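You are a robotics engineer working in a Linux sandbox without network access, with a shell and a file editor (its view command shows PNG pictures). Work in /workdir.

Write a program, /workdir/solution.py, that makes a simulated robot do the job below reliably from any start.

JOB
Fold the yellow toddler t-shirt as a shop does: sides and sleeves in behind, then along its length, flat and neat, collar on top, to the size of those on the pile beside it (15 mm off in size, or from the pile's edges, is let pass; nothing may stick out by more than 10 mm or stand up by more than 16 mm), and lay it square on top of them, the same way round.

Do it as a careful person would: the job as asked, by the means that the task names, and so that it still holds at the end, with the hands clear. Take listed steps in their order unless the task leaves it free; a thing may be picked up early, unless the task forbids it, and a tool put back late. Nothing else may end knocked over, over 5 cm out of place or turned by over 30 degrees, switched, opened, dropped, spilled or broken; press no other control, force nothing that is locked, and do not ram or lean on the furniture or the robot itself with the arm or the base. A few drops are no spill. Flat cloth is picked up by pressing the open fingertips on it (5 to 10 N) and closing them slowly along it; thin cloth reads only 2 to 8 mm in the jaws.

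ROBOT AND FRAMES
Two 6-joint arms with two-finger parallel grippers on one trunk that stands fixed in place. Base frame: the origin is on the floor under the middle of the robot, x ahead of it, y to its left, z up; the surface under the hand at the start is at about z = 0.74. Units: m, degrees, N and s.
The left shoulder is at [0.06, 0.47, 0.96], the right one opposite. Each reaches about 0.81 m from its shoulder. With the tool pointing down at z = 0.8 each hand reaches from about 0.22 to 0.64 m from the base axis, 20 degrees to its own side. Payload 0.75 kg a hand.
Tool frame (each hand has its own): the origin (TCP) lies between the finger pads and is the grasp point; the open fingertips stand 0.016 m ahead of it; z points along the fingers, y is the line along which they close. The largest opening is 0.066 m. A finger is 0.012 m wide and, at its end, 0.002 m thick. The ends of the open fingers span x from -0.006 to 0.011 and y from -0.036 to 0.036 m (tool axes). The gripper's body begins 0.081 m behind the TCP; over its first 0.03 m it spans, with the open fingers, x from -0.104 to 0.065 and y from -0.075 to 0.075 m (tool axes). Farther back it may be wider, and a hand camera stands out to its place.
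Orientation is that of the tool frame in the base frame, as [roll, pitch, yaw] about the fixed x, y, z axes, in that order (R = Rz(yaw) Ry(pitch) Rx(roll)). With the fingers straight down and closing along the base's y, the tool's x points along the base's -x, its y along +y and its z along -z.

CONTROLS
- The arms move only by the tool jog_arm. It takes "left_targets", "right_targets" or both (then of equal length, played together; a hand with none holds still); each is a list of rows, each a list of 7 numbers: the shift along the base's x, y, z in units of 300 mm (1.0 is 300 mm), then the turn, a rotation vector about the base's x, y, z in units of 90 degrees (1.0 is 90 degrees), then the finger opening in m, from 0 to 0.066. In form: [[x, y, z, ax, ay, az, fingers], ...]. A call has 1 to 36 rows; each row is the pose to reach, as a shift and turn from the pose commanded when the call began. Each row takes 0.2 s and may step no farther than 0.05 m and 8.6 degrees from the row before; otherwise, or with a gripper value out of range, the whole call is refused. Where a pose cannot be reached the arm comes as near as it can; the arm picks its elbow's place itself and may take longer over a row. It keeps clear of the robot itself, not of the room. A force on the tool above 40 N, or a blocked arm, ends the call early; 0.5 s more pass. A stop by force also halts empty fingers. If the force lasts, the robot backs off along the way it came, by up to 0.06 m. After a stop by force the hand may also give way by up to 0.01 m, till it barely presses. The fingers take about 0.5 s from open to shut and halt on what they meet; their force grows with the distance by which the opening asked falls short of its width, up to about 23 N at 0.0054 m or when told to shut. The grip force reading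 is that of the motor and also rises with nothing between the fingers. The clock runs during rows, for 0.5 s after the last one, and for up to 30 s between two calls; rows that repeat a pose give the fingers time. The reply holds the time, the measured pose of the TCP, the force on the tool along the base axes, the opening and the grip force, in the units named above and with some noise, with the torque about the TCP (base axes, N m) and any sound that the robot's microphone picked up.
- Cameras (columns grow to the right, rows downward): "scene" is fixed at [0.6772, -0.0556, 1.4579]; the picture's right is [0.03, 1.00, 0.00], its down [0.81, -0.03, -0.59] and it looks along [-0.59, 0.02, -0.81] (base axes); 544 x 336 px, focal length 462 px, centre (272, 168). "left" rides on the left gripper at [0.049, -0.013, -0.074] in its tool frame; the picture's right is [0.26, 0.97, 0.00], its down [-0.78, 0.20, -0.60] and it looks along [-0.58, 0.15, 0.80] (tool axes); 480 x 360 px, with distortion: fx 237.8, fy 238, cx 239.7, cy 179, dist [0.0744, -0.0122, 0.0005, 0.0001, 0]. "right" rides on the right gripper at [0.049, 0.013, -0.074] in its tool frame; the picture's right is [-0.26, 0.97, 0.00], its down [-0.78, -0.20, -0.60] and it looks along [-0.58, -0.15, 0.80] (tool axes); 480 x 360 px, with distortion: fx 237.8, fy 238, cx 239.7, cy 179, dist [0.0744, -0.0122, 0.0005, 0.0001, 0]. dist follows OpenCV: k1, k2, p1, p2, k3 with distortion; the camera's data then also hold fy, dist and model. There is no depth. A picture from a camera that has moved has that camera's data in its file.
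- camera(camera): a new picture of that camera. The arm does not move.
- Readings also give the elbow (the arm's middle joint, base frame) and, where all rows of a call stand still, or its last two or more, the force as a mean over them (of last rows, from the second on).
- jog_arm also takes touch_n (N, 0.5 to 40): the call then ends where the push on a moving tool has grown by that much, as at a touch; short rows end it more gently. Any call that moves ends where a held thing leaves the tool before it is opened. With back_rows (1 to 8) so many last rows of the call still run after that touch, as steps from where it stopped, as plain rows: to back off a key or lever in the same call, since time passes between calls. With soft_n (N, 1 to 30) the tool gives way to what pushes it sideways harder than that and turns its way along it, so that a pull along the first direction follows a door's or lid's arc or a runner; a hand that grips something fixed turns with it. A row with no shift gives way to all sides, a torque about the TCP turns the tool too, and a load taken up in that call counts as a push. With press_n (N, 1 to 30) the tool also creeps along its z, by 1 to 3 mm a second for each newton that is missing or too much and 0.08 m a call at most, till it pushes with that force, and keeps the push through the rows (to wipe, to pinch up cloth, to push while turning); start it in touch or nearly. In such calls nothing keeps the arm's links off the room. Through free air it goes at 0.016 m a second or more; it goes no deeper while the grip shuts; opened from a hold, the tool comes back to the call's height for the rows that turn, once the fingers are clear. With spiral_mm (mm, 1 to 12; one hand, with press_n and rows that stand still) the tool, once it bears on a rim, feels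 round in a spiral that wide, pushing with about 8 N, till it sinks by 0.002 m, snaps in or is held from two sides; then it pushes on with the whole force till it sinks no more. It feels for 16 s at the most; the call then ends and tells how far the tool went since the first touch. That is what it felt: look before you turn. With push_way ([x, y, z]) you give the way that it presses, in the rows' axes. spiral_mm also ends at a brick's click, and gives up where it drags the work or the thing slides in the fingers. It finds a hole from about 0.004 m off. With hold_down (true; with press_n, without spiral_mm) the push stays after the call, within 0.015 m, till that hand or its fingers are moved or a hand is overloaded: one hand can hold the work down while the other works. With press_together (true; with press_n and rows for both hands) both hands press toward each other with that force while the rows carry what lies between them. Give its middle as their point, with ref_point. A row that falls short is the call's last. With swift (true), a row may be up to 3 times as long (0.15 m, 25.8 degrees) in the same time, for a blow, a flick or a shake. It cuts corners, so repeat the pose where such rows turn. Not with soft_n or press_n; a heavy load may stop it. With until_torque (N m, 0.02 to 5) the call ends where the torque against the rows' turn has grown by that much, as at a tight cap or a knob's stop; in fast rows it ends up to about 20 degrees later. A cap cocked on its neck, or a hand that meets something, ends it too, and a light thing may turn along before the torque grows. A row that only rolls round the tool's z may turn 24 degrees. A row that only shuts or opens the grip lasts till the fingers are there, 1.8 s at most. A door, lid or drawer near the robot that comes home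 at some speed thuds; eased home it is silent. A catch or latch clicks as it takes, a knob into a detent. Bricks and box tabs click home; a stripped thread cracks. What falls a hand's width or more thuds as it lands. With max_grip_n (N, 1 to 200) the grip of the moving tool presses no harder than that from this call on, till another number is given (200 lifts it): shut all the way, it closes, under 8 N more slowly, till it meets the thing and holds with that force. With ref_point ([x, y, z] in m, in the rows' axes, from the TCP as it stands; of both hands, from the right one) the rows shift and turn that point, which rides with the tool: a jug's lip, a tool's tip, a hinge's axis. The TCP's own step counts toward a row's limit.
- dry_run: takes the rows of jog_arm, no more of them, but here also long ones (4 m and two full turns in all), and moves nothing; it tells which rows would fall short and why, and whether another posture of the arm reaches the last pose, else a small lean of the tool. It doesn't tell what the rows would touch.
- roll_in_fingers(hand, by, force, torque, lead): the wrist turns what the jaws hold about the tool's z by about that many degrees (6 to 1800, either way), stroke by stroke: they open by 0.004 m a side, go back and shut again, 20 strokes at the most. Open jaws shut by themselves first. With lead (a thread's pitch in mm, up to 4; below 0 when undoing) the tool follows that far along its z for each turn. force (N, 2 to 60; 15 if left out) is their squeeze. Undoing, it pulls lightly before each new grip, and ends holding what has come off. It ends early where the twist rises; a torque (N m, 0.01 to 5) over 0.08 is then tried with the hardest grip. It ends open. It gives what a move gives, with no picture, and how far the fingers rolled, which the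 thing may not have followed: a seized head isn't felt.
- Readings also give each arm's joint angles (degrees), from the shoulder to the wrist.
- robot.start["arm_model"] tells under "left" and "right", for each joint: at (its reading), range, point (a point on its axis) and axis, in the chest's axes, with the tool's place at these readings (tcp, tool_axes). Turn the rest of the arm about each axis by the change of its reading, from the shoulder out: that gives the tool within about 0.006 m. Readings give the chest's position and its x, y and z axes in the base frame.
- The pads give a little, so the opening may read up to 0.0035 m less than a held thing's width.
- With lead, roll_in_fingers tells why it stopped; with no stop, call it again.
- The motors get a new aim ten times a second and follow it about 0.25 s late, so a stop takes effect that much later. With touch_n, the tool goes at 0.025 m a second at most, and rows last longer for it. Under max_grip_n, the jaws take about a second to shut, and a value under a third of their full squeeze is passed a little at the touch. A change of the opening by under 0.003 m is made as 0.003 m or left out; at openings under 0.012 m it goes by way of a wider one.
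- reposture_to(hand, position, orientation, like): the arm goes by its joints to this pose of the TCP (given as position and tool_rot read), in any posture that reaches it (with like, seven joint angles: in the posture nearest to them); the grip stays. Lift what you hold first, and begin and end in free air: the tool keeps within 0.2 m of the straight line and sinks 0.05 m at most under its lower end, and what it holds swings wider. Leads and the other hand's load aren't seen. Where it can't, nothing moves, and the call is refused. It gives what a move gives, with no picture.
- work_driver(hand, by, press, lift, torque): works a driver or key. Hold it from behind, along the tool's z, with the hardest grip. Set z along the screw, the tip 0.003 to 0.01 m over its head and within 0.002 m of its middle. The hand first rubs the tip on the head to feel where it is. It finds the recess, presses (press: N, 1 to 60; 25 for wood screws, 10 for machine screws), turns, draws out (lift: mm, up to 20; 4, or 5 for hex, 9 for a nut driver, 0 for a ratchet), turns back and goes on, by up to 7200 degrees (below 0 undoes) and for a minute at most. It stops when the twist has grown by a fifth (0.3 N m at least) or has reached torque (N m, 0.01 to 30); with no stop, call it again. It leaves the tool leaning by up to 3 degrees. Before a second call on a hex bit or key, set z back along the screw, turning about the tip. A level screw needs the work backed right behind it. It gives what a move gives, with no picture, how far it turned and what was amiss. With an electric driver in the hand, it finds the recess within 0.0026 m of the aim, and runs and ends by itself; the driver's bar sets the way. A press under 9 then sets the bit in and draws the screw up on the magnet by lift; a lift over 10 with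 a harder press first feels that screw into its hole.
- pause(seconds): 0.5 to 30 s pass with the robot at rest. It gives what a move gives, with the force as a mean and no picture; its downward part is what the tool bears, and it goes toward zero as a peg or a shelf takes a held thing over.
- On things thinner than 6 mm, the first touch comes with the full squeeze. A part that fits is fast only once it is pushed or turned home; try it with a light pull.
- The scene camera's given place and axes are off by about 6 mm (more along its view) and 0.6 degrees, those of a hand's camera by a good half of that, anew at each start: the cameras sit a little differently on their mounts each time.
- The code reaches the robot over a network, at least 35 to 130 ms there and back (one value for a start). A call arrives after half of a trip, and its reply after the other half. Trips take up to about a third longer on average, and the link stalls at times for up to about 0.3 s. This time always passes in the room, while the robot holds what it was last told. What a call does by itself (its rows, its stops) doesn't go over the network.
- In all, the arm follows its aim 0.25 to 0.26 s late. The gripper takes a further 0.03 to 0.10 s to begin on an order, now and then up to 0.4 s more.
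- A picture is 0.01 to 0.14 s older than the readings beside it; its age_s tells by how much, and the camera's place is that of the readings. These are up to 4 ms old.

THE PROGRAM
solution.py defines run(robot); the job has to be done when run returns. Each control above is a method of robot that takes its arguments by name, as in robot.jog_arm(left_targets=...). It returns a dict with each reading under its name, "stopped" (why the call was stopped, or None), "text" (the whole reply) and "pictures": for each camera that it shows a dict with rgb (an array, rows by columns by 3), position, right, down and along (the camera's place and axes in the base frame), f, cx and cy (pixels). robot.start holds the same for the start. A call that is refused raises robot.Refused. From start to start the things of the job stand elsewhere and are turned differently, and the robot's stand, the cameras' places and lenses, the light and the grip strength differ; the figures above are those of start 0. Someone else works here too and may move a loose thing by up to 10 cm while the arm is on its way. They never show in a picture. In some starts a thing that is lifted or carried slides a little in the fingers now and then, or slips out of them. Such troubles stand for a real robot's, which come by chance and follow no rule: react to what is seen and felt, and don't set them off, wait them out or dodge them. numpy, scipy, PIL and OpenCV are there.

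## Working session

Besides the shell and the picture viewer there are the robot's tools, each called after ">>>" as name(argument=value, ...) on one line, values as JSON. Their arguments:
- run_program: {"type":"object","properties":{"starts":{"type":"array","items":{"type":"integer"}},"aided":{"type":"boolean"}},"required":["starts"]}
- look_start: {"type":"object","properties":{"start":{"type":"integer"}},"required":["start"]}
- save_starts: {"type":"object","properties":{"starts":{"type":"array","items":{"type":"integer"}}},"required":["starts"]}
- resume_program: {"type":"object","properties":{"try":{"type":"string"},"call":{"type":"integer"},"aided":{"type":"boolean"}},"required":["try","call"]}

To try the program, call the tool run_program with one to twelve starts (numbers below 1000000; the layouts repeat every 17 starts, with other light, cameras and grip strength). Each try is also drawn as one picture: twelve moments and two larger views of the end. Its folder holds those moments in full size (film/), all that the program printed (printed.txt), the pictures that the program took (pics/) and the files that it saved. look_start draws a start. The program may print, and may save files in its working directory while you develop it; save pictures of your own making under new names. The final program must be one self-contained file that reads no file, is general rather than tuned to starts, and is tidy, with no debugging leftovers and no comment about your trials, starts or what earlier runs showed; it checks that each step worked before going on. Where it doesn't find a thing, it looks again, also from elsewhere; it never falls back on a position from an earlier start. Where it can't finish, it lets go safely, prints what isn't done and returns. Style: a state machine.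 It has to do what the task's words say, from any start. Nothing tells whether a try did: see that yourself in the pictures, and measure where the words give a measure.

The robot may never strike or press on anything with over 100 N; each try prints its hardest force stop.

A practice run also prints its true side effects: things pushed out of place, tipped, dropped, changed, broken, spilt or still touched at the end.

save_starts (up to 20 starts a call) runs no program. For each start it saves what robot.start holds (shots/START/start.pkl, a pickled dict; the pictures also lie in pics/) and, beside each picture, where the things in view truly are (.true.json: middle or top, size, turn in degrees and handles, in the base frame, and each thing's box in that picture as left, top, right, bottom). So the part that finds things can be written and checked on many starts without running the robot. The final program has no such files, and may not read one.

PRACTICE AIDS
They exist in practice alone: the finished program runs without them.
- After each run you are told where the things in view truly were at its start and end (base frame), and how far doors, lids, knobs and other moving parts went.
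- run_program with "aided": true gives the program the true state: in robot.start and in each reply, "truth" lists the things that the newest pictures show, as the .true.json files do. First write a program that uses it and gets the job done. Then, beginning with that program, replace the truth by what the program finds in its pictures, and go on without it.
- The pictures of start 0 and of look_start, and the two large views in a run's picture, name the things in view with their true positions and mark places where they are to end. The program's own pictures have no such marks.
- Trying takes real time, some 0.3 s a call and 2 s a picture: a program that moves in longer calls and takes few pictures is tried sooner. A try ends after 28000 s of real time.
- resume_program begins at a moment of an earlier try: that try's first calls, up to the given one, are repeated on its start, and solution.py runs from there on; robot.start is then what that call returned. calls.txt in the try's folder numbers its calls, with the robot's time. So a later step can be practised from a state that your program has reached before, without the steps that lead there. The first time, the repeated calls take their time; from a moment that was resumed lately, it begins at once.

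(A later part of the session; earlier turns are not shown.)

```bash
cd /workdir/dev/final; cat b_vision.py
```

```text
# ---------------------------------------------------------------- pictures

def camera_pose(picture):
    axes = np.array([picture["right"], picture["down"], picture["along"]]).T
    return np.array(picture["position"], float), Rotation.from_matrix(axes).as_matrix()


def patches(mask, least):
    """The mask without its specks."""
    labels, count = ndi.label(ndi.binary_opening(mask))
    keep = np.bincount(labels.ravel(), minlength=count + 1) >= least
    keep[0] = False
    return keep[labels]


def blur(image, sigma):
    return cv2.GaussianBlur(image.astype(np.float32), (0, 0), sigma)


def level_grid(xs, ys, z):
    return np.stack(np.broadcast_arrays(xs[:, None], ys[None], z), -1)


class View:
    """One picture, its colour masks and the pose of its camera."""

    def __init__(self, picture, arm=None, nudge=np.zeros(6)):
        self.arm, self.nudge, self.given = arm, nudge, camera_pose(picture)
        self.K = np.array([[picture["f"], 0, picture["cx"]], [0, picture.get("fy", picture["f"]), picture["cy"]], [0, 0, 1.0]])
        self.dist = np.array(picture.get("dist", np.zeros(5)), float)
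        if arm:
            self.q, self.opening = arm.q.copy(), arm.opening
            tcp, tool, jacobian, _ = arm.forward(arm.q)
            self.chain = np.zeros((6, 12))    # how the camera moves with the arm's calibration
            self.chain[:3, :6] = jacobian[:3] + np.cross(jacobian[3:].T, self.given[0] - tcp).T
            self.chain[3:, :6] = jacobian[3:]
            self.chain[:3, 6:9] = self.chain[3:, 9:] = tool
        self.place()

        rgb = blur(picture["rgb"], 0.7)
        top, low = rgb.max(2), rgb.min(2)
        pale = (low > 0.62 * top) & (top > 0.6 * np.percentile(top, 97))
        white = np.median(rgb[pale], 0) if pale.sum() > 500 else np.full(3, np.percentile(top, 97) * 0.9)
        self.rgb = rgb = rgb / white
        r, g, b = rgb.transpose(2, 0, 1)
        self.yellow = patches((g - b > 0.22 * r) & (1.65 * g - b > 0.78 * r) & (g < r) & (r > 0.45), 200)
        self.blue = patches((b > 1.3 * r) & (b > 1.05 * g) & (b > 0.2), 200)
        self.dark = (rgb.max(2) < 0.55) & ~self.blue & ~self.yellow
        self.table = (rgb.min(2) > 0.5) & (rgb.min(2) > 0.75 * rgb.max(2))
        black = ndi.binary_opening(self.dark & (g < 0.36) & (g < 1.12 * r + 0.02), iterations=3)
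        self.hand = ndi.binary_dilation(patches(black, 3000), iterations=2)

    def place(self):
        """Update the camera's pose from the arm's calibration."""
        c, rot = self.given
        if self.arm:
            tcp0, rot0 = self.arm.forward(self.q)[:2]
            tcp1, rot1 = self.arm.forward(self.q + self.arm.offsets)[:2]
            c = tcp1 + rot1 @ (rot0.T @ (c - tcp0) + self.arm.mount[:3])
            rot = rot1 @ rotation(self.arm.mount[3:]) @ rot0.T @ rot
        self.c, self.rot = c + self.nudge[:3], rotation(self.nudge[3:]) @ rot

    def rays(self, pixels):
        if not len(pixels):
            return np.zeros((0, 3))
        flat = cv2.undistortPointsIter(pixels.reshape(-1, 1, 2).astype(float), self.K, self.dist, None, None, (3, 20, 1e-8))
        return np.c_[flat.reshape(-1, 2), np.ones(len(pixels))]

    def hit(self, rays, z):
        rays = rays @ self.rot.T
        return self.c + rays * ((z - self.c[2]) / np.minimum(rays[:, 2], -1e-3))[:, None]

    def project(self, points):
        """Pixels of points given in the camera's axes."""
        flat = points[..., :2] / np.maximum(points[..., 2:], 1e-3)
        r2 = np.minimum((flat * flat).sum(-1, keepdims=True), 4)
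        return flat * (1 + self.dist[0] * r2 + self.dist[1] * r2 * r2) * self.K[[0, 1], [0, 1]] + self.K[:2, 2]

    def sample(self, image, grid):
        """What an image of this view holds at a grid of points in the room."""
        pixels = self.project((grid - self.c) @ self.rot).astype(np.float32)
        return cv2.remap(image.astype(np.float32), pixels[..., 0], pixels[..., 1], cv2.INTER_LINEAR)

    def border(self, mask, tone, ground):
        """Rays through the border of a mask where the ground lies beyond it, and rays a pixel farther along it."""
        contours = cv2.findContours(mask.astype(np.uint8), cv2.RETR_EXTERNAL, cv2.CHAIN_APPROX_NONE)[0]
        if not contours:
            return np.zeros((2, 0, 3))
        at = np.concatenate([contour[::2, 0] for contour in contours])
        gy, gx = np.gradient(blur(mask, 2))
        out = -np.c_[gx[at[:, 1], at[:, 0]], gy[at[:, 1], at[:, 0]]]
        out /= np.linalg.norm(out, axis=1)[:, None] + 1e-9
        line = (at[:, None] + np.arange(-4, 5.1, 0.5)[None, :, None] * out[:, None]).astype(np.float32)
        profile = cv2.remap(tone, line[..., 0], line[..., 1], cv2.INTER_LINEAR)
        inner, outer = profile[:, :3].mean(1)[:, None], profile[:, -3:].mean(1)[:, None]
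        shift = 0.5 * np.clip((profile - outer) / np.maximum(inner - outer, 1e-3), 0, 1).sum(1) - 4.25
        good = cv2.remap(ground.astype(np.uint8), line[:, -4:, 0], line[:, -4:, 1], cv2.INTER_NEAREST).all(1)
        good &= (line.min(1) > 1).all(1) & (line.max(1) < np.array(mask.shape[::-1]) - 2).all(1)
        edge, along = (at + shift[:, None] * out)[good], out[good, ::-1] * [-1, 1]
        return np.array([self.rays(edge), self.rays(edge + along)])

    def yellow_border(self, on_pile=False):
        ground = ~(self.hand | self.yellow) if on_pile else self.table
        return self.border(self.yellow, self.rgb[..., 1] - self.rgb[..., 2], ground)

    def blue_border(self):
        r, g, b = self.rgb.transpose(2, 0, 1)
        return self.border(self.blue, b - (r + g) / 2, ~(self.hand | self.yellow | self.blue) & (r < 1.4 * b))

    def edges(self, border, z, radius):
        """Rows of x, y and the outward normal along a border that is rounded about the height z."""
        points, ahead = self.hit(border[0], z), self.hit(border[1], z)
        normal = (ahead - points)[:, 1::-1] * [-1, 1]
        normal /= np.linalg.norm(normal, axis=1)[:, None] + 1e-12
        slant = ((points - self.c)[:, :2] * normal).sum(1) / (self.c[2] - z)
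        rows = np.c_[points[:, :2] - normal * radius * (np.hypot(1, slant) - 1)[:, None], normal]
        return rows[np.linalg.norm(points - self.c, axis=1) < 3 * (self.c[2] - z)]

    def fingertips(self):
        """Pairs of a fingertip's corner and the ray on which it shows, both in the tool frame."""
        found, (c, rot) = [], self.arm.camera
        for side in (-1, 1):
            corner = np.array([0.0076, side * (self.opening / 2 + 0.0011), 0.0181])
            at, behind = self.project((np.array([corner, corner + [0, side * 0.002, -0.004]]) - c) @ rot)
            origin = at.astype(int) - [38, 48]
            patch = self.rgb[origin[1]:origin[1] + 76, origin[0]:origin[0] + 76].max(2)
            dark = patch < 0.55 * np.percentile(patch, 70)
            blobs, count = ndi.label(ndi.binary_opening(dark))
            if count == 1 and 0.02 < dark.mean() < 0.45:
                pixels = np.argwhere(dark & ndi.binary_dilation(blobs > 0, iterations=3))[:, ::-1]
                ahead = pixels @ unit(at - behind)
                end = origin + pixels[ahead > ahead.max() - 1.5].mean(0)
                found.append((corner, unit(rot @ self.rays(end[None])[0])))
        return found

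    def seams(self, grid):
        """How much darker than its surroundings the yellow cloth is at these points, and where it is seen."""
        cloth = cv2.erode(self.yellow.astype(np.float32), np.ones((3, 3)))
        red = self.rgb[..., 0] * cloth
        around = blur(red, 4) / (blur(cloth, 4) + 1e-6)
        return self.sample(np.clip(cloth - red / (around + 1e-6), -0.06, 0.06), grid), self.sample(cloth, grid)


def yellow_edges(views, cloth):
    return np.concatenate([view.edges(view.yellow_border(), TABLE + cloth.height, cloth.radius) for view in views])


def blue_edges(views, top):
    return np.concatenate([view.edges(view.blue_border(), top - 0.009, 0.008) for view in views])


def near(edges, point, radius):
    return edges[np.linalg.norm(edges[:, :2] - point[:2], axis=1) < radius]


def largest_patch(views, colour, z):
    """Middle and area of the largest patch of a colour, seen as lying at the height z."""
    grid = level_grid(np.arange(0.0, 1.0, 0.005), np.arange(-0.9, 0.9, 0.005), z)
    votes = sum(view.sample(np.where(getattr(view, colour), 1.0, np.where(view.dark, 0.0, -0.9)), grid)
                * (np.linalg.norm(grid - view.c, axis=-1) < 2.5 * (view.c[2] - z)) for view in views)
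    labels, count = ndi.label(votes > 0)
    if not count:
        return np.zeros(2), 0.0
    patch = labels == 1 + np.bincount(labels.ravel())[1:].argmax()
    return grid[patch].mean(0)[:2], patch.sum() * 0.005 ** 2


def relief(views, frame):
    """Heights over a frame, from where the views' textures agree. Returns u, v and the height as grids."""
    steps = np.arange(-0.12, 0.12, 0.004 / 3)
    grid = level_grid(steps, steps, 0.0)
    ground, textures = grid @ frame.axes.T + frame.o, []
    for view in views:
        tone = np.log(view.rgb.mean(2) + 0.04)
        detail = blur(tone, 0.6) - blur(tone, 3)
        textures.append((view, detail / np.sqrt(blur(detail ** 2, 3) + 1e-5), ~ndi.binary_dilation(view.hand, iterations=4)))
    heights, scores = np.arange(-0.009, 0.066, 0.0015), []
    for z in heights:
        free = np.array([view.sample(mask, ground + z * UP) > 0.99 for view, _, mask in textures])
        tones = np.array([view.sample(detail, ground + z * UP) for view, detail, _ in textures]) * free
        pairs = free.sum(0) * (free.sum(0) - 1)
        scores.append(blur(tones.sum(0) ** 2 - (tones ** 2).sum(0), 4) / (blur(pairs, 4) + 1))
    scores = ndi.gaussian_filter1d(np.array(scores), 1, axis=0)
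    return grid[..., 0], grid[..., 1], np.where(scores.max(0) > 0.15, heights[scores.argmax(0)], np.nan)


def find_collar(views, frame, z):
    """Where the neck's seams show near the frame's far end: how clearly, the collar's u and v, and its turn."""
    cell, half = 0.001, 75
    us, vs = np.arange(-0.06, 0.2, cell), np.arange(-0.14, 0.14, cell)
    seen = [view.seams(level_grid(us, vs, z) @ frame.axes.T + frame.o) for view in views]
    front, back = np.linspace(-0.055, 0.055, 50), np.linspace(-0.036, 0.036, 20)
    seams = [np.c_[-0.059 + 11.5 * front ** 2 + 500 * front ** 4, front], np.c_[-0.016 + 2.5 * back ** 2, back]]
    found = []
    for turn in range(-15, 16, 3):
        stamp = np.zeros((2 * half + 1,) * 2, np.float32)
        lines = [np.round((seam @ plane(math.radians(turn)).T / cell + half)[:, ::-1] * 8).astype(np.int32) for seam in seams]
        cv2.polylines(stamp, lines, False, 1, 1, shift=3)
        stamp = blur(stamp / stamp.sum(), 1.5)
        dark, cover = (sum(cv2.matchTemplate(pair[k], stamp, cv2.TM_CCORR) for pair in seen) for k in (0, 1))
        _, score, _, (j, i) = cv2.minMaxLoc(dark / np.maximum(cover, 1.0))
        found.append((score, us[i + half], vs[j + half], turn))
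    return max(found)


def extents(views, pile, half):
    """How far the shirt on the pile reaches from the pile's middle: to either side (v > 0 first) in its
    fold's half and its collar's half, and with its fold on either side. Unseen edges count as flush."""
    edges = near(np.concatenate([view.edges(view.yellow_border(True), pile.o[2] + 0.012, 0.009) for view in views]), pile.o, 0.18)
    (u, v), (out_u, out_v) = (pile.local(edges) - [0, 0.002]).T, (edges[:, 2:] @ pile.axes[:2, :2]).T

    def edge(where, values, flush):
        return np.median(values[where]) if where.sum() > 3 else flush

    sides = [[edge((sign * out_v > 0.7) & (sign * v > 0.05) & (abs(u - middle) < 0.03), sign * v, half[1])
              for middle in (-0.05, 0.05)] for sign in (1, -1)]
    fold = [edge((out_u < -0.7) & (u < -0.05) & (abs(v - middle) < 0.015), -u, half[0]) for middle in (0.07, -0.07)]
    return np.array(sides), np.array(fold)


# ---------------------------------------------------------------- outlines

# Half outline of a flat toddler t-shirt: along it from the hem, and across from its middle.
PATTERN = np.array([[0, 0], [0, 150.3], [233, 150.4], [217, 188], [298.5, 239.4], [311, 225.7], [350, 155.4], [389.4, 61.8],
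                    [400.5, 50.3], [389.3, 27.7], [385.7, 0]]) / 1000
LENGTH, NECK, HEM_CORNER, CUFF = PATTERN[8, 0], PATTERN[10, 0], PATTERN[1, 1], PATTERN[4, 1]
# Half outlines, in shares of length and width, of a folded shirt: on the pile, and face down as it is made.
FOLDED = np.array([[-0.5, 0], [-0.487, 0.29], [-0.455, 0.445], [-0.395, 0.48], [0.335, 0.5], [0.4, 0.43], [0.447, 0.315],
                   [0.5, 0.265], [0.47, 0.15], [0.46, 0]])
PACKED = np.array([[-0.5, 0], [-0.5, 0.44], [-0.46, 0.5], [0.41, 0.5], [0.43, 0.45], [0.45, 0.33], [0.5, 0.28],
                   [0.455, 0.15], [0.44, 0]])
FOLDED_SIZE = (0.195, 0.176)    # roughly; the pile is measured


def joined(left, right):
    return np.vstack([left, right[-2:0:-1] * [1, -1]])


def half_outline(hem=None, top=None):
    """One side of the shirt: flat, or folded in along a line at these distances from the middle."""
    if hem is None:
        return PATTERN
    shoulder = np.interp(top, PATTERN[7:5:-1, 1], PATTERN[7:5:-1, 0])
    return np.vstack([[[0, 0], [0, hem], [shoulder, top]], PATTERN[7:]])


def strip_outline(left_hem, left_top, right_hem, right_top, short):
    """The shirt with both sides in, less a length at its lower end."""
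    polygon = joined(half_outline(left_hem, left_top), half_outline(right_hem, right_top))
    polygon[polygon[:, 0] == 0, 0] = short
    return polygon


def pack_outline(length, width):
    return joined(PACKED, PACKED) * [length, width]


def pile_outline(length, width):
    return joined(FOLDED, FOLDED) * [length, width]


def off_outline(points, polygon):
    """Signed distance of points from a polygon (outside > 0) and the outward normals there."""
    sides = np.roll(polygon, -1, 0) - polygon
    gaps = points[:, None] - polygon
    gaps = gaps - np.clip((gaps * sides).sum(-1) / (sides * sides).sum(-1), 0, 1)[..., None] * sides
    lengths = np.linalg.norm(gaps, axis=-1)
    point, side = np.arange(len(points)), lengths.argmin(1)
    normal = (sides[:, ::-1] * [-1, 1] / np.linalg.norm(sides, axis=1)[:, None])[side]
    return lengths[point, side] * np.sign((gaps[point, side] * normal).sum(1)), normal


def match(edges, polygon, pose):
    """How far each edge point lies outside the polygon at that pose, and whether it faces the same way."""
    turn = plane(pose[2])
    miss, normal = off_outline((edges[:, :2] - pose[:2]) @ turn, polygon)
    return miss, (normal * (edges[:, 2:] @ turn)).sum(1) > 0.7


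def fit_outline(edges, shape, guess, slack, search=0.0):
    """Fit x, y, yaw (radians) and the sizes of shape(*sizes) to edge points, after a search of shifts
    up to the given one. Returns them with the edge points that agree."""
    guess, slack = np.array(guess, float), np.array(slack, float)
    fit = guess.copy()
    if len(edges) < 10:
        return fit, edges[:0]
    if search:
        few = edges[::1 + len(edges) // 80]
        steps = np.arange(-round(search / 0.008), round(search / 0.008) + 1) * 0.008
        shifts = np.stack(np.meshgrid(steps, steps, [0], [0]), -1).reshape(-1, 4)
        miss, same = match((few - shifts[:, None]).reshape(-1, 4), shape(*fit[3:]), fit)
        score = (same * np.exp(-(miss / 0.007) ** 2)).reshape(len(shifts), -1).mean(1)
        fit[:2] += shifts[np.argmax(score - 0.05 * (shifts ** 2).sum(1) / search ** 2), :2]
    for width in (0.015, 0.012, 0.008, 0.006, 0.004, 0.004, 0.003):
        miss, same = match(edges, shape(*fit[3:]), fit)
        changes = [match(edges, shape(*other[3:]), other)[0] - miss for other in fit + 1e-5 * np.eye(len(fit))]
        slopes = np.clip(np.array(changes).T / 1e-5, -2, 2)
        weight = same * (1 + (miss / width) ** 2) ** -2 / (0.004 ** 2 + width ** 2)
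        fit -= np.linalg.solve(slopes.T @ (slopes * weight[:, None]) + np.diag(slack ** -2),
                               slopes.T @ (miss * weight) + (fit - guess) / slack ** 2)
    miss, same = match(edges, shape(*fit[3:]), fit)
    return fit, edges[same & (abs(miss) < 0.004)]


def fit_pile(edges, middle):
    """Fit a folded shirt that may be turned any way."""
    edges = near(edges, middle, 0.18)
    yaw = np.angle(((edges[:, 2] + 1j * edges[:, 3]) ** 4).sum()) / 4
    fits = [fit_outline(edges, pile_outline, [*middle, yaw + k * math.pi / 2, *FOLDED_SIZE], [0.05, 0.05, 0.2, 0.01, 0.01])
            for k in (0, 1, -1, 2)]
    scores = [np.exp(-(match(good, pile_outline(*fit[3:]), fit)[0] / 0.002) ** 2).sum() for fit, good in fits]
    LOG(f"    turns {np.round(scores)}")  # DEV
    return fits[np.argmax(scores)]


def rough_pose(views, polygon, yaws):
    """The pose (x, y, yaw in radians) at which a shirt's outline best covers the yellow, and how well it does."""
    cell, half, middle = 0.01, 32, np.array([LENGTH / 2, 0])
    xs, ys = np.arange(-0.1, 1.1, cell), np.arange(-0.8, 0.8, cell)
    votes = sum(view.sample(np.where(view.yellow, 1.0, np.where(view.dark, 0.0, -1.0)), level_grid(xs, ys, TABLE)) for view in views)
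    votes, found = np.clip(votes, -1.5, 1.5).astype(np.float32), []
    for yaw in np.radians(yaws):
        stamp, shape = np.zeros((2 * half + 1,) * 2, np.float32), (polygon - middle) @ plane(yaw).T
        cv2.fillPoly(stamp, [np.round((shape[:, ::-1] / cell + half) * 8).astype(np.int32)], 1, shift=3)
        _, score, _, (j, i) = cv2.minMaxLoc(cv2.matchTemplate(votes, stamp / stamp.sum(), cv2.TM_CCORR))
        found.append((score, [*([xs[i + half], ys[j + half]] - plane(yaw) @ middle), yaw]))
    score, pose = max(found)
    return pose, score


ARM_SPREAD = np.r_[np.radians([1.0, 0.6, 0.6, 3.0, 1.5, 2.0]), [0.003] * 3, np.radians([0.3] * 3)]
HAND_SPREAD = np.r_[[0.001] * 3, np.radians([0.15] * 3)]
SCENE_SPREAD = np.r_[[0.008] * 3, np.radians([0.7] * 3)]


def calibrate(sightings, arms):
    """Fit the flat shirt's pose in each sighting (views and a rough pose) together with the errors of the arms'
    joints and of the cameras. Returns the last pose and the share of its border points that agree."""
    polygon, poses = joined(PATTERN, PATTERN), np.array([pose for _, pose in sightings], float)
    views = [(k, view, view.yellow_border()[0, ::2]) for k, (group, _) in enumerate(sightings) for view in group]
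    tips = [(view.arm, *tip) for _, view, _ in views if view.arm and view.opening > 0.02 for tip in view.fingertips()]
    first_arm, first_view = poses.size, poses.size + 12 * len(arms)
    spread = np.concatenate([np.ones(first_arm)] + [ARM_SPREAD] * len(arms)
                            + [HAND_SPREAD if view.arm else SCENE_SPREAD for _, view, _ in views])
    for width in (0.03, 0.03, 0.02, 0.015, 0.01, 0.007, 0.005, 0.003, 0.002, 0.002, 0.002, 0.002):
        now = np.concatenate([np.zeros(first_arm)] + [np.r_[arm.offsets, arm.mount] for arm in arms]
                             + [view.nudge for _, view, _ in views])
        normal_matrix, pull, last_misses = np.diag(spread ** -2), -now / spread ** 2, []
        for n, (k, view, rays) in enumerate(views):
            view.place()
            points, turn = view.hit(rays, TABLE + 0.003), plane(poses[k, 2])
            lever, sight = points[:, :2] - poses[k, :2], points - view.c
            miss, out = off_outline(lever @ turn, polygon)
            out = out @ turn.T
            shift = np.c_[out, -(out * sight[:, :2]).sum(1) / sight[:, 2]]
            twist = np.c_[shift, np.cross(sight, shift)]
            slopes = np.zeros((len(points), len(spread)))
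            slopes[:, 3 * k:3 * k + 3] = np.c_[-out, out[:, 0] * lever[:, 1] - out[:, 1] * lever[:, 0]]
            slopes[:, first_view + 6 * n:][:, :6] = twist
            if view.arm:
                slopes[:, first_arm + 12 * arms.index(view.arm):][:, :12] = twist @ view.chain
            noise = 0.0015 + np.linalg.norm(sight, axis=1) * np.linalg.norm(shift, axis=1) / view.K[0, 0]
            weight = (noise ** 2 + width ** 2) ** -1 * (1 + (miss / (1.5 * width)) ** 2) ** -2
            normal_matrix += slopes.T @ (slopes * weight[:, None])
            pull -= slopes.T @ (miss * weight)
            if k == len(poses) - 1:
                last_misses += abs(miss[abs(miss) < 0.1]).tolist()
        for arm, corner, ray in tips:
            ray, sight = rotation(arm.mount[3:]) @ ray, corner - arm.camera[0] - arm.mount[:3]
            across = np.eye(3) - np.outer(ray, ray)
            miss, slopes = across @ sight, np.c_[across, np.cross(np.eye(3), sight).T]
            weight = 0.001 ** -2 * (1 + miss @ miss / (0.7 * width) ** 2) ** -2
            k = first_arm + 12 * arms.index(arm) + 6
            normal_matrix[k:k + 6, k:k + 6] += weight * slopes.T @ slopes
            pull[k:k + 6] += weight * slopes.T @ miss
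        step = np.linalg.solve(normal_matrix, pull)
        poses += step[:first_arm].reshape(-1, 3)
        for arm, change in zip(arms, step[first_arm:first_view].reshape(-1, 12)):
            arm.offsets, arm.mount = arm.offsets + change[:6], arm.mount + change[6:]
        for (_, view, _), change in zip(views, step[first_view:].reshape(-1, 6)):
            view.nudge = view.nudge + change
    return poses[-1], sum(miss < 0.004 for miss in last_misses) / max(len(last_misses), 1)
```

```bash
cd /workdir/dev/final; sed -n 1,345p c_job.py
```

```text
# ---------------------------------------------------------------- pinching cloth

# By its number of layers: the height and radius of the cloth's edge, how high the fingers wait over it,
# how low they go, how hard they press (N) and how thick it reads in the jaws when no layer is missing.
LEAST_HELD = 0.0008    # opening of jaws that hold any cloth
Cloth = namedtuple("Cloth", "height radius hover depth force held")
FLAT = Cloth(0.003, 0.0, 0.04, 0.002, 8, LEAST_HELD)
STRIP = Cloth(0.006, 0.005, 0.045, 0.002, 7, LEAST_HELD)
PACK = Cloth(0.013, 0.010, 0.06, 0.004, 6, 0.004)


class Nip(namedtuple("Nip", "at out width rot")):
    """A pinch of an edge: one finger stays on the cloth at a point, the other closes in from outside."""

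    @classmethod
    def plan(cls, arm, at, out, width, rot, scoop=4.0):
        rot = tilt(rot, -out, scoop)
        return cls(at, out, width, arm.within_reach(at + 0.025 * out, rot, rot[:, 1]))

    def pose(self, share, z, push=0.0):
        """The hand, open by a share of the width, with its lower fingertip at the height z."""
        across, half = self.rot[:, 1] * np.sign(self.rot[:, 1] @ self.out), self.width * share / 2
        tip = self.at + across * half
        tip[2] = self.at[2] + z + abs(across[2]) * half + 0.006 * abs(self.rot[2, 0])
        return Pose(tip, self.rot, 2 * half, push)


def jaws(nips, share, z, push=0.0):
    return {arm: nip.pose(share, z, push) for arm, nip in nips.items()}


class Hands(Rig):
    """What the hands can do with cloth."""

    def aim(self, nips, cloth, outline=None, search=0.0, choose=lambda edges: edges):
        """Hover over the nips and move each with the outline as its hand's camera sees it there.
        Returns them, and whether every hand recognised the outline."""
        planned, nips, recognised = nips, dict(nips), True
        for rise in (0.03, 0.0):
            self.hover(jaws(nips, 1, cloth.hover + rise), jaws(nips, 1, cloth.hover))
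            moved, recognised = 0.0, True
            for arm, nip in nips.items() if outline is not None else ():
                edges = choose(near(yellow_edges([self.see(arm)], cloth), nip.at, 0.1))
                slack = [0.02, 0.02, 0.12 if search > 0.03 else 0.03]
                fit, good = fit_outline(edges, lambda: outline - planned[arm].at[:2], [*nip.at[:2], 0], slack, search)
                LOG(f"    NEAR {arm.name} {mm(fit[:2] - planned[arm].at[:2])} {math.degrees(fit[2]):.1f} {len(good)}/{len(edges)}")  # DEV
                if len(good) < max(18, 0.5 * len(edges)):
                    recognised = False
                    continue
                moved = max(moved, np.linalg.norm(fit[:2] - nip.at[:2]))
                nips[arm] = nip._replace(at=np.r_[fit[:2], TABLE])
            if moved < 0.045:
                break
        return nips, recognised

    def pinch(self, nips, cloth, least):
        """Press the fingertips down and close them along the cloth. Returns the nips that hold."""
        self.go(jaws(nips, 1, 0.8 * cloth.hover), jaws(nips, 1, 0.014), jaws(nips, 1, cloth.depth),
                jaws(nips, 1, cloth.depth, 2), step=0.015, turn=7, hold=1)
        for arm in nips:
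            give = arm.forward(arm.q)[2][2] ** 2 @ arm.GIVE
            arm.bias[2] += np.clip((arm.force[2] - cloth.force) * give, -0.007, 0.006)
        shares = [1, *np.linspace(1, 0, 9), 0, 0]
        closed = self.play({arm: [nip.pose(share, cloth.depth, 2) for share in shares] for arm, nip in nips.items()})
        for arm in nips:
            arm.bias[2] = 0
        LOG(f"    PINCH {[(arm.name, arm.opening, mm(arm.error()[:3])) for arm in nips]}")  # DEV
        return {arm: nip for arm, nip in nips.items()
                if closed and least < arm.opening < 0.015 and np.linalg.norm(arm.error()[:2]) < 0.018}

    def take_hold(self, nips, cloth):
        """Pinch at every nip, each time a little deeper in where a hand got too little. Returns the nips, or None."""
        held = {}
        for least in (cloth.held, cloth.held, LEAST_HELD):
            held.update(self.pinch(nips, cloth, least))
            nips = {arm: nip._replace(at=nip.at - 0.004 * nip.out) for arm, nip in nips.items() if arm not in held}
            if not nips:
                return held
            self.go({arm: arm.shifted(0.006 * UP, grip=nip.width, push=0) for arm, nip in nips.items()}, rows=3)
            self.hover(jaws(nips, 1, cloth.hover))
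        if held:
            self.let_go(held, 0 * UP, 0.024)
        return None

    def swing(self, arm, tip, rot, rows):
        """Carry the pinched edge over in an arc. False if it was lost."""
        start, path = arm.goal._replace(push=0), []
        radius = np.linalg.norm((tip - start.tip)[:2]) / 2
        for share in np.linspace(0, 1, rows + 1)[1:]:
            at = start.tip + (tip - start.tip) * (1 - math.cos(math.pi * share)) / 2 + 0.8 * radius * math.sin(math.pi * share) * UP
            path.append(Pose(at, arm.within_reach(at, blend(start, Pose(tip, rot), share).rot), 0.0))
        return self.play({arm: path}, learn=0.7) and arm.opening > LEAST_HELD

    def let_go(self, arms, sweep, opening, lead=0.0):
        """Open, brush the cloth off the fingers by a sweep, of which a share goes with the opening, and rise."""
        self.go({arm: arm.shifted(lead * sweep, grip=opening, push=0) for arm in arms}, hold=1)
        rest = (1 - lead) * sweep
        self.go({arm: arm.shifted(rest) for arm in arms}, {arm: arm.shifted(rest + 0.06 * UP) for arm in arms}, step=0.03, rows=3)

    def drag(self, arm, start, end, push, pull):
        """Press both open fingertips on cloth and draw them from one frame to another, in which they lie along v."""
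        def fingers(frame, z, *load):
            return {arm: Pose(frame.at(0, 0, z), attitude(frame.yaw), OPEN, *load)}

        self.hover(fingers(start, 0.046))
        self.go(fingers(start, 0.018), fingers(start, 0), fingers(start, 0, push), step=0.02, hold=1)
        a, f0 = arm.where()[0], arm.force.copy()  # DEV
        if self.go(fingers(start, 0, push, pull), fingers(end, 0, push, pull), step=0.006, turn=3, hold=1):
            b, f1 = arm.where()[0], arm.force.copy()  # DEV
            self.steer(arm)
            LOG(f"    DRAG want {mm(end.o - start.o)[:2]} {end.yaw - start.yaw:.1f} got {mm(b - a)} {mm(arm.where()[0] - a)} F {f0} {f1} {arm.force}")  # DEV
        self.go(fingers(end, 0), fingers(end, 0.05), step=0.026)

    def pair(self, frame, u, half, z, grip=0.0, push=0.0):
        """Both hands side by side on a frame's axis, closing along it."""
        left = frame.facing(1)
        return {arm: Pose(left.at(u, arm.side * half, z), tilt(attitude(frame.yaw + 90 * arm.side), -arm.side * left.V, 16), grip, push)
                for arm in self.arms}

    def look_down(self, x, y, z, yaw, lean):
        """Pictures from both hands, held as each other's mirror image."""
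        return self.look({arm: Pose(np.array([x, arm.side * y, z]), attitude(-arm.side * yaw, lean)) for arm in self.arms})

    def look_over(self, arm, frame, spots, z):
        """Pictures from over a frame, the camera looking across it."""
        rot = tilt(attitude(frame.yaw - 90 * frame.side), frame.V, 12)
        return [self.look({arm: Pose(np.r_[frame.at(u, v)[:2], z + 0.19], rot)})[0] for u, v in spots]


# ---------------------------------------------------------------- the job

# Places (x, y, z, yaw, lean) from which both hands look for the shirt.
FIRST_TOUR = [(0.42, 0.13, 1.10, 0, 0), (0.34, 0.14, 0.95, 25, -10), (0.42, 0.17, 1.02, 75, 5), (0.50, 0.17, 0.95, 35, 15)]
SHORT_TOUR = [(0.55, 0.15, 0.95, 20, 10), (0.36, 0.14, 1.0, 0, -5)]
WIDE_TOUR = [(0.40, 0.30, 1.10, -30, 0), (0.45, 0.15, 1.12, 0, 10), (0.34, 0.20, 1.10, 0, -10)]
STAGE = Frame([0.282, 0.0], 0)    # the hem's middle, when both arms reach all of the shirt

SHIRT_THICKNESS = 0.02    # folded
ROUNDING = 0.008          # a folded shirt is this much larger than its top shows
HEM_GATHER, SLEEVE_GATHER, STRIP_GATHER, PACK_GATHER = 0.023, 0.025, 0.020, 0.033    # cloth taken into the jaws
HEM_SLACK = 0.008         # an edge is laid this much short of its mirror image in the fold line
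SLEEVE_SLACK = (0.010, 0.015)    # the same for the first sleeve and the second
FOLD_SLACK = 0.026        # the same for the hem in the fold along the length
SHEAR = 0.011             # by which the layers slide on each other as the pack is turned over
PACK_GRIP = 0.002         # where along the pack it is taken, from its middle
LANDING = (0.003, 0.009)  # the pack is aimed this much ahead of and beyond the pile's middle
LANDING_LEAN = 45
RESERVE = 0.028           # the pack comes down this much short, and is then drawn taut
SMOOTHING = 0.013         # stroke that brings the upper layers back over the lower ones
FIRM, LIGHT = 15, 5       # pushes (N) under which all layers go along with the fingers, and only the upper ones
CREEP = 0.004             # the fingers go this far before all layers follow
PILE_FRICTION = 0.45
SQUARE = 0.006
PAT_DEPTH, PAT_INSET = 0.006, 0.020
PAT_SPOTS = [(-0.035, -0.055), (-0.035, 0.055), (0.01, 0.06), (0.055, 0.06), (0.055, -0.058), (0.01, -0.058)]
EDGE_LIMIT, STICK_OUT_LIMIT, STAND_UP_LIMIT = 0.015, 0.010, 0.016

STEPS = ["the sides are not folded in", "the shirt is not folded along its length", "the shirt is not on the pile"]


class GiveUp(Exception):
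    pass


class Job:
    """The state machine. Each state is a method that does one step, checks it and returns the next state."""

    def __init__(self, robot):
        self.hands = Hands(robot)
        self.arms = self.hands.arms
        self.tries = Counter()
        self.undone = list(STEPS)
        self.sightings = []                           # of the flat shirt, for the calibration
        self.folds = {arm: () for arm in self.arms}   # distances of each side's fold line from the middle
        self.begun = set()                            # the arms whose side is no longer flat
        self.stray = None                             # a corner (u, v) that is neither flat nor folded in
        self.shirt = self.pack = self.pile = None     # frames at the shirt's hem and the others' middles
        self.smooth = True
        self.carrier = self.arms[1]                   # the arm on the pile's side
        self.size = self.pack_size = np.array(FOLDED_SIZE)
        self.pile_top = TABLE + 2 * SHIRT_THICKNESS
        self.nip = None                               # the carrier's hold on the pack
        self.pats = []

    def run(self):
        state = self.survey
        try:
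            while state:
                LOG(f"== {state.__name__}")  # DEV
                state = state()
        except GiveUp as reason:
            print("Giving up:", reason)
        except Exception as error:
            print("Giving up after an error:", repr(error))
            import traceback; LOG(traceback.format_exc())  # DEV
            for arm in self.arms:
                arm.resync(arm.goal.grip)
        self.retire()
        print("Not done: " + "; ".join(self.undone) + "." if self.undone else "The shirt lies folded on the pile.")

    def attempt(self, step, most):
        """Count a try at a step, and give up when there have been too many."""
        self.tries[step] += 1
        if self.tries[step] > most:
            raise GiveUp(f"could not {step}")
        return self.tries[step]

    def retire(self):
        """Put down whatever is held and lift the hands clear."""
        holding = [arm for arm in self.arms if arm.goal.grip < 0.003 and arm.opening > LEAST_HELD]
        if holding:
            self.hands.go({arm: arm.shifted(min(self.pile_top + 0.02 - arm.goal.tip[2], 0) * UP) for arm in holding}, step=0.02)
            self.hands.let_go(holding, 0.01 * UP, OPEN / 2)
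        self.hands.go({arm: arm.shifted(max(1.0 - arm.goal.tip[2], 0) * UP, grip=OPEN, push=0) for arm in self.arms})

    # ------------------------------------------------------------ finding things

    def outline(self, changes={}):
        folds = {**self.folds, **changes}
        return joined(*(half_outline(*folds[arm]) for arm in self.arms))

    def find_shirt(self, views, tour):
        """Find the shirt as it is folded so far. While it is flat, the arms are calibrated on it."""
        flat = not any(self.folds.values())
        yaws = np.arange(-180, 180, 4) if flat else self.shirt.yaw + np.arange(-40, 41, 4)
        for places in (tour, WIDE_TOUR):
            views = views + [view for place in places for view in self.hands.look_down(*place)]
            pose, cover = rough_pose(views, self.outline(), yaws)
            if cover > 0.5:
                break
            views.append(self.hands.see())
        else:
            raise GiveUp("the yellow shirt is not to be seen")
        if flat:
            before = [(arm.offsets, arm.mount) for arm in self.arms]
            pose, share = calibrate(self.sightings + [(views, pose)], self.arms)
            self.smooth = share > 0.82
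            if self.smooth or not self.sightings:
                self.sightings.append((views, pose))
            else:
                for arm, calibration in zip(self.arms, before):
                    arm.offsets, arm.mount = calibration
            for arm in self.arms:
                arm.goal = Pose(*arm.where(), arm.goal.grip)
        else:
            pose, self.smooth = fit_outline(yellow_edges(views, STRIP), self.outline, pose, [0.03, 0.03, 0.1], 0.024)[0], True
        self.shirt = Frame.fitted(pose)
        dev_fit(self, f"cover {cover:.2f} smooth {self.smooth} {share if flat else 0:.2f}")  # DEV
        return views

    def find_pile(self, arms):
        """Look out to the side of these arms for the pile."""
        for x, y, z, yaw in ((0.40, 0.33, 1.05, 90), (0.42, 0.20, 1.08, 70), (0.36, 0.40, 1.05, 45)):
            for arm in arms:
                parked = Pose(np.array([0.40, -0.25 * arm.side, 0.92]), attitude(0))
                self.hands.go({arm: Pose(np.array([x, arm.side * y, z]), attitude(arm.side * yaw, -5)), self.hands.other(arm): parked})
                views = [self.hands.see(arm)]
                middle, area = largest_patch(views, "blue", self.pile_top - 0.01)
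                if area > 0.5 * self.size.prod():
                    fit, good = fit_pile(blue_edges(views, self.pile_top), middle)
                    if len(good) > 80:
                        self.carrier, self.pile = arm, Frame.fitted(fit, -arm.side, self.pile_top)
                        dev_pile(self, "far", fit, good)  # DEV
                        return
        raise GiveUp("the pile is not to be seen")

    def refit_pile(self, views, slack):
        """Place the pile from close by. Returns the size that it shows, or None if it isn't where it was."""
        fit, good = fit_outline(blue_edges(views, self.pile_top), pile_outline, [*self.pile.pose, *(self.size - ROUNDING)],
                                [0.05, 0.05, 0.1, slack, slack], 0.024)
        if len(good) < 150:
            return None
        self.pile = Frame.fitted(fit, self.pile.side, self.pile_top)
        dev_pile(self, "near", fit, good)  # DEV
        return fit[3:]

    def pack_edges(self, edges, frame):
        """Leave out the middle of the pack's fold, where its print shows."""
        u, v = frame.local(edges).T
        return edges[(u > -0.05) | (abs(v) > 0.06)]

    def find_pack(self, views, guess):
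        """Place the folded shirt near a guess. False if it isn't there."""
        edges = self.pack_edges(near(yellow_edges(views, PACK), guess.o, 0.2), guess)
        fit, good = fit_outline(edges, pack_outline, [*guess.pose, *self.pack_size], [0.03, 0.03, 0.2, 0.012, 0.012], 0.032)
        self.pack = Frame.fitted(fit, self.pile.side)
        dev_pack(self, guess, fit, good, edges)  # DEV
        if len(good) < max(80, 0.5 * len(edges)):
            return False
        self.pack_size = fit[3:]
        return True

    def survey(self):
        pictures = self.hands.robot.start["pictures"]
        views = self.find_shirt([self.hands.scene] + [View(pictures[arm.name], arm) for arm in self.arms], FIRST_TOUR)
        if largest_patch(views, "blue", self.pile_top)[0][1] > 0:
            self.carrier = self.arms[0]
        return self.measure_pile

    def measure_pile(self):
        """The pile's height, in whole shirts, and the size to fold to."""
        self.attempt("measure the pile", 3)
        self.find_pile([self.carrier, self.hands.other(self.carrier)])
        views = self.hands.look_over(self.carrier, self.pile, [(0.025, -0.05), (0.025, 0.03), (0.025, 0.11)], self.pile_top)
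        u, v, heights = relief(views, Frame(self.pile.o, self.pile.yaw, z=TABLE + SHIRT_THICKNESS))
        heights = heights[(abs(u) < 0.06) & (abs(v) < 0.06) & np.isfinite(heights)]
        if len(heights) < 1000:
            return self.measure_pile
        self.pile_top = TABLE + SHIRT_THICKNESS * (1 + round((np.median(heights) + 0.002) / SHIRT_THICKNESS))
        LOG(f"    HEIGHT {mm(np.median(heights) + SHIRT_THICKNESS)} {len(heights)}")  # DEV
        size = self.refit_pile(views, 0.01)
        if size is None:
            return self.measure_pile
        self.size = size + ROUNDING
        self.hands.go({arm: Pose(np.array([0.45, 0.2 * arm.side, 0.95]), attitude(0)) for arm in self.arms})
        return self.stage

    def locate(self):
        self.attempt("keep track of the shirt", 12)
        self.find_shirt([], SHORT_TOUR)
        return self.stage

    # ------------------------------------------------------------ folding

    def stage(self):
        """Draw the shirt smooth to where both arms reach it all, pulling at the end that leads."""
        shirt, drags = self.shirt, self.tries["draw the shirt into reach"]
        ahead = shirt.o[0] - STAGE.o[0]
        off = max(abs(ahead) / 0.008, abs(shirt.at(0.3, 0)[1]) / 0.016, abs(shirt.yaw) / 4.5)
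        if off < 1 + drags // 2 and (self.smooth or drags > 3):
            return self.fold_length if all(self.folds.values()) else self.fold_hem
        self.attempt("draw the shirt into reach", 8)
        if ahead > 0.015 or ahead > -0.012 and (abs(shirt.o[1]) > 0.04 or not self.smooth):
            u, half, splay, goal = 0.04, 0.115, 0, STAGE.moved(-0.032, 0)
        else:
            u, half, splay, goal = 0.30, 0.135, 45, STAGE.moved(0, 0.3 * math.sin(math.radians(0.1 * shirt.yaw)), -0.1 * shirt.yaw)

        def fingers(frame, z, push=0.0):
            if any(self.folds.values()):
                return self.hands.pair(frame, u, 0.064, z + 0.004, push=push)
            tips = {arm: frame.at(u, arm.side * half, z) for arm in self.arms}
            return {arm: Pose(tip, arm.within_reach(tip, attitude(frame.yaw - arm.side * splay)), 0.0, push) for arm, tip in tips.items()}

        self.hands.hover(fingers(shirt, 0.03))
        self.hands.go(fingers(shirt, 0.004), fingers(shirt, 0.004, 2), fingers(goal, 0.004, 2), fingers(goal, 0.004, 2),
```

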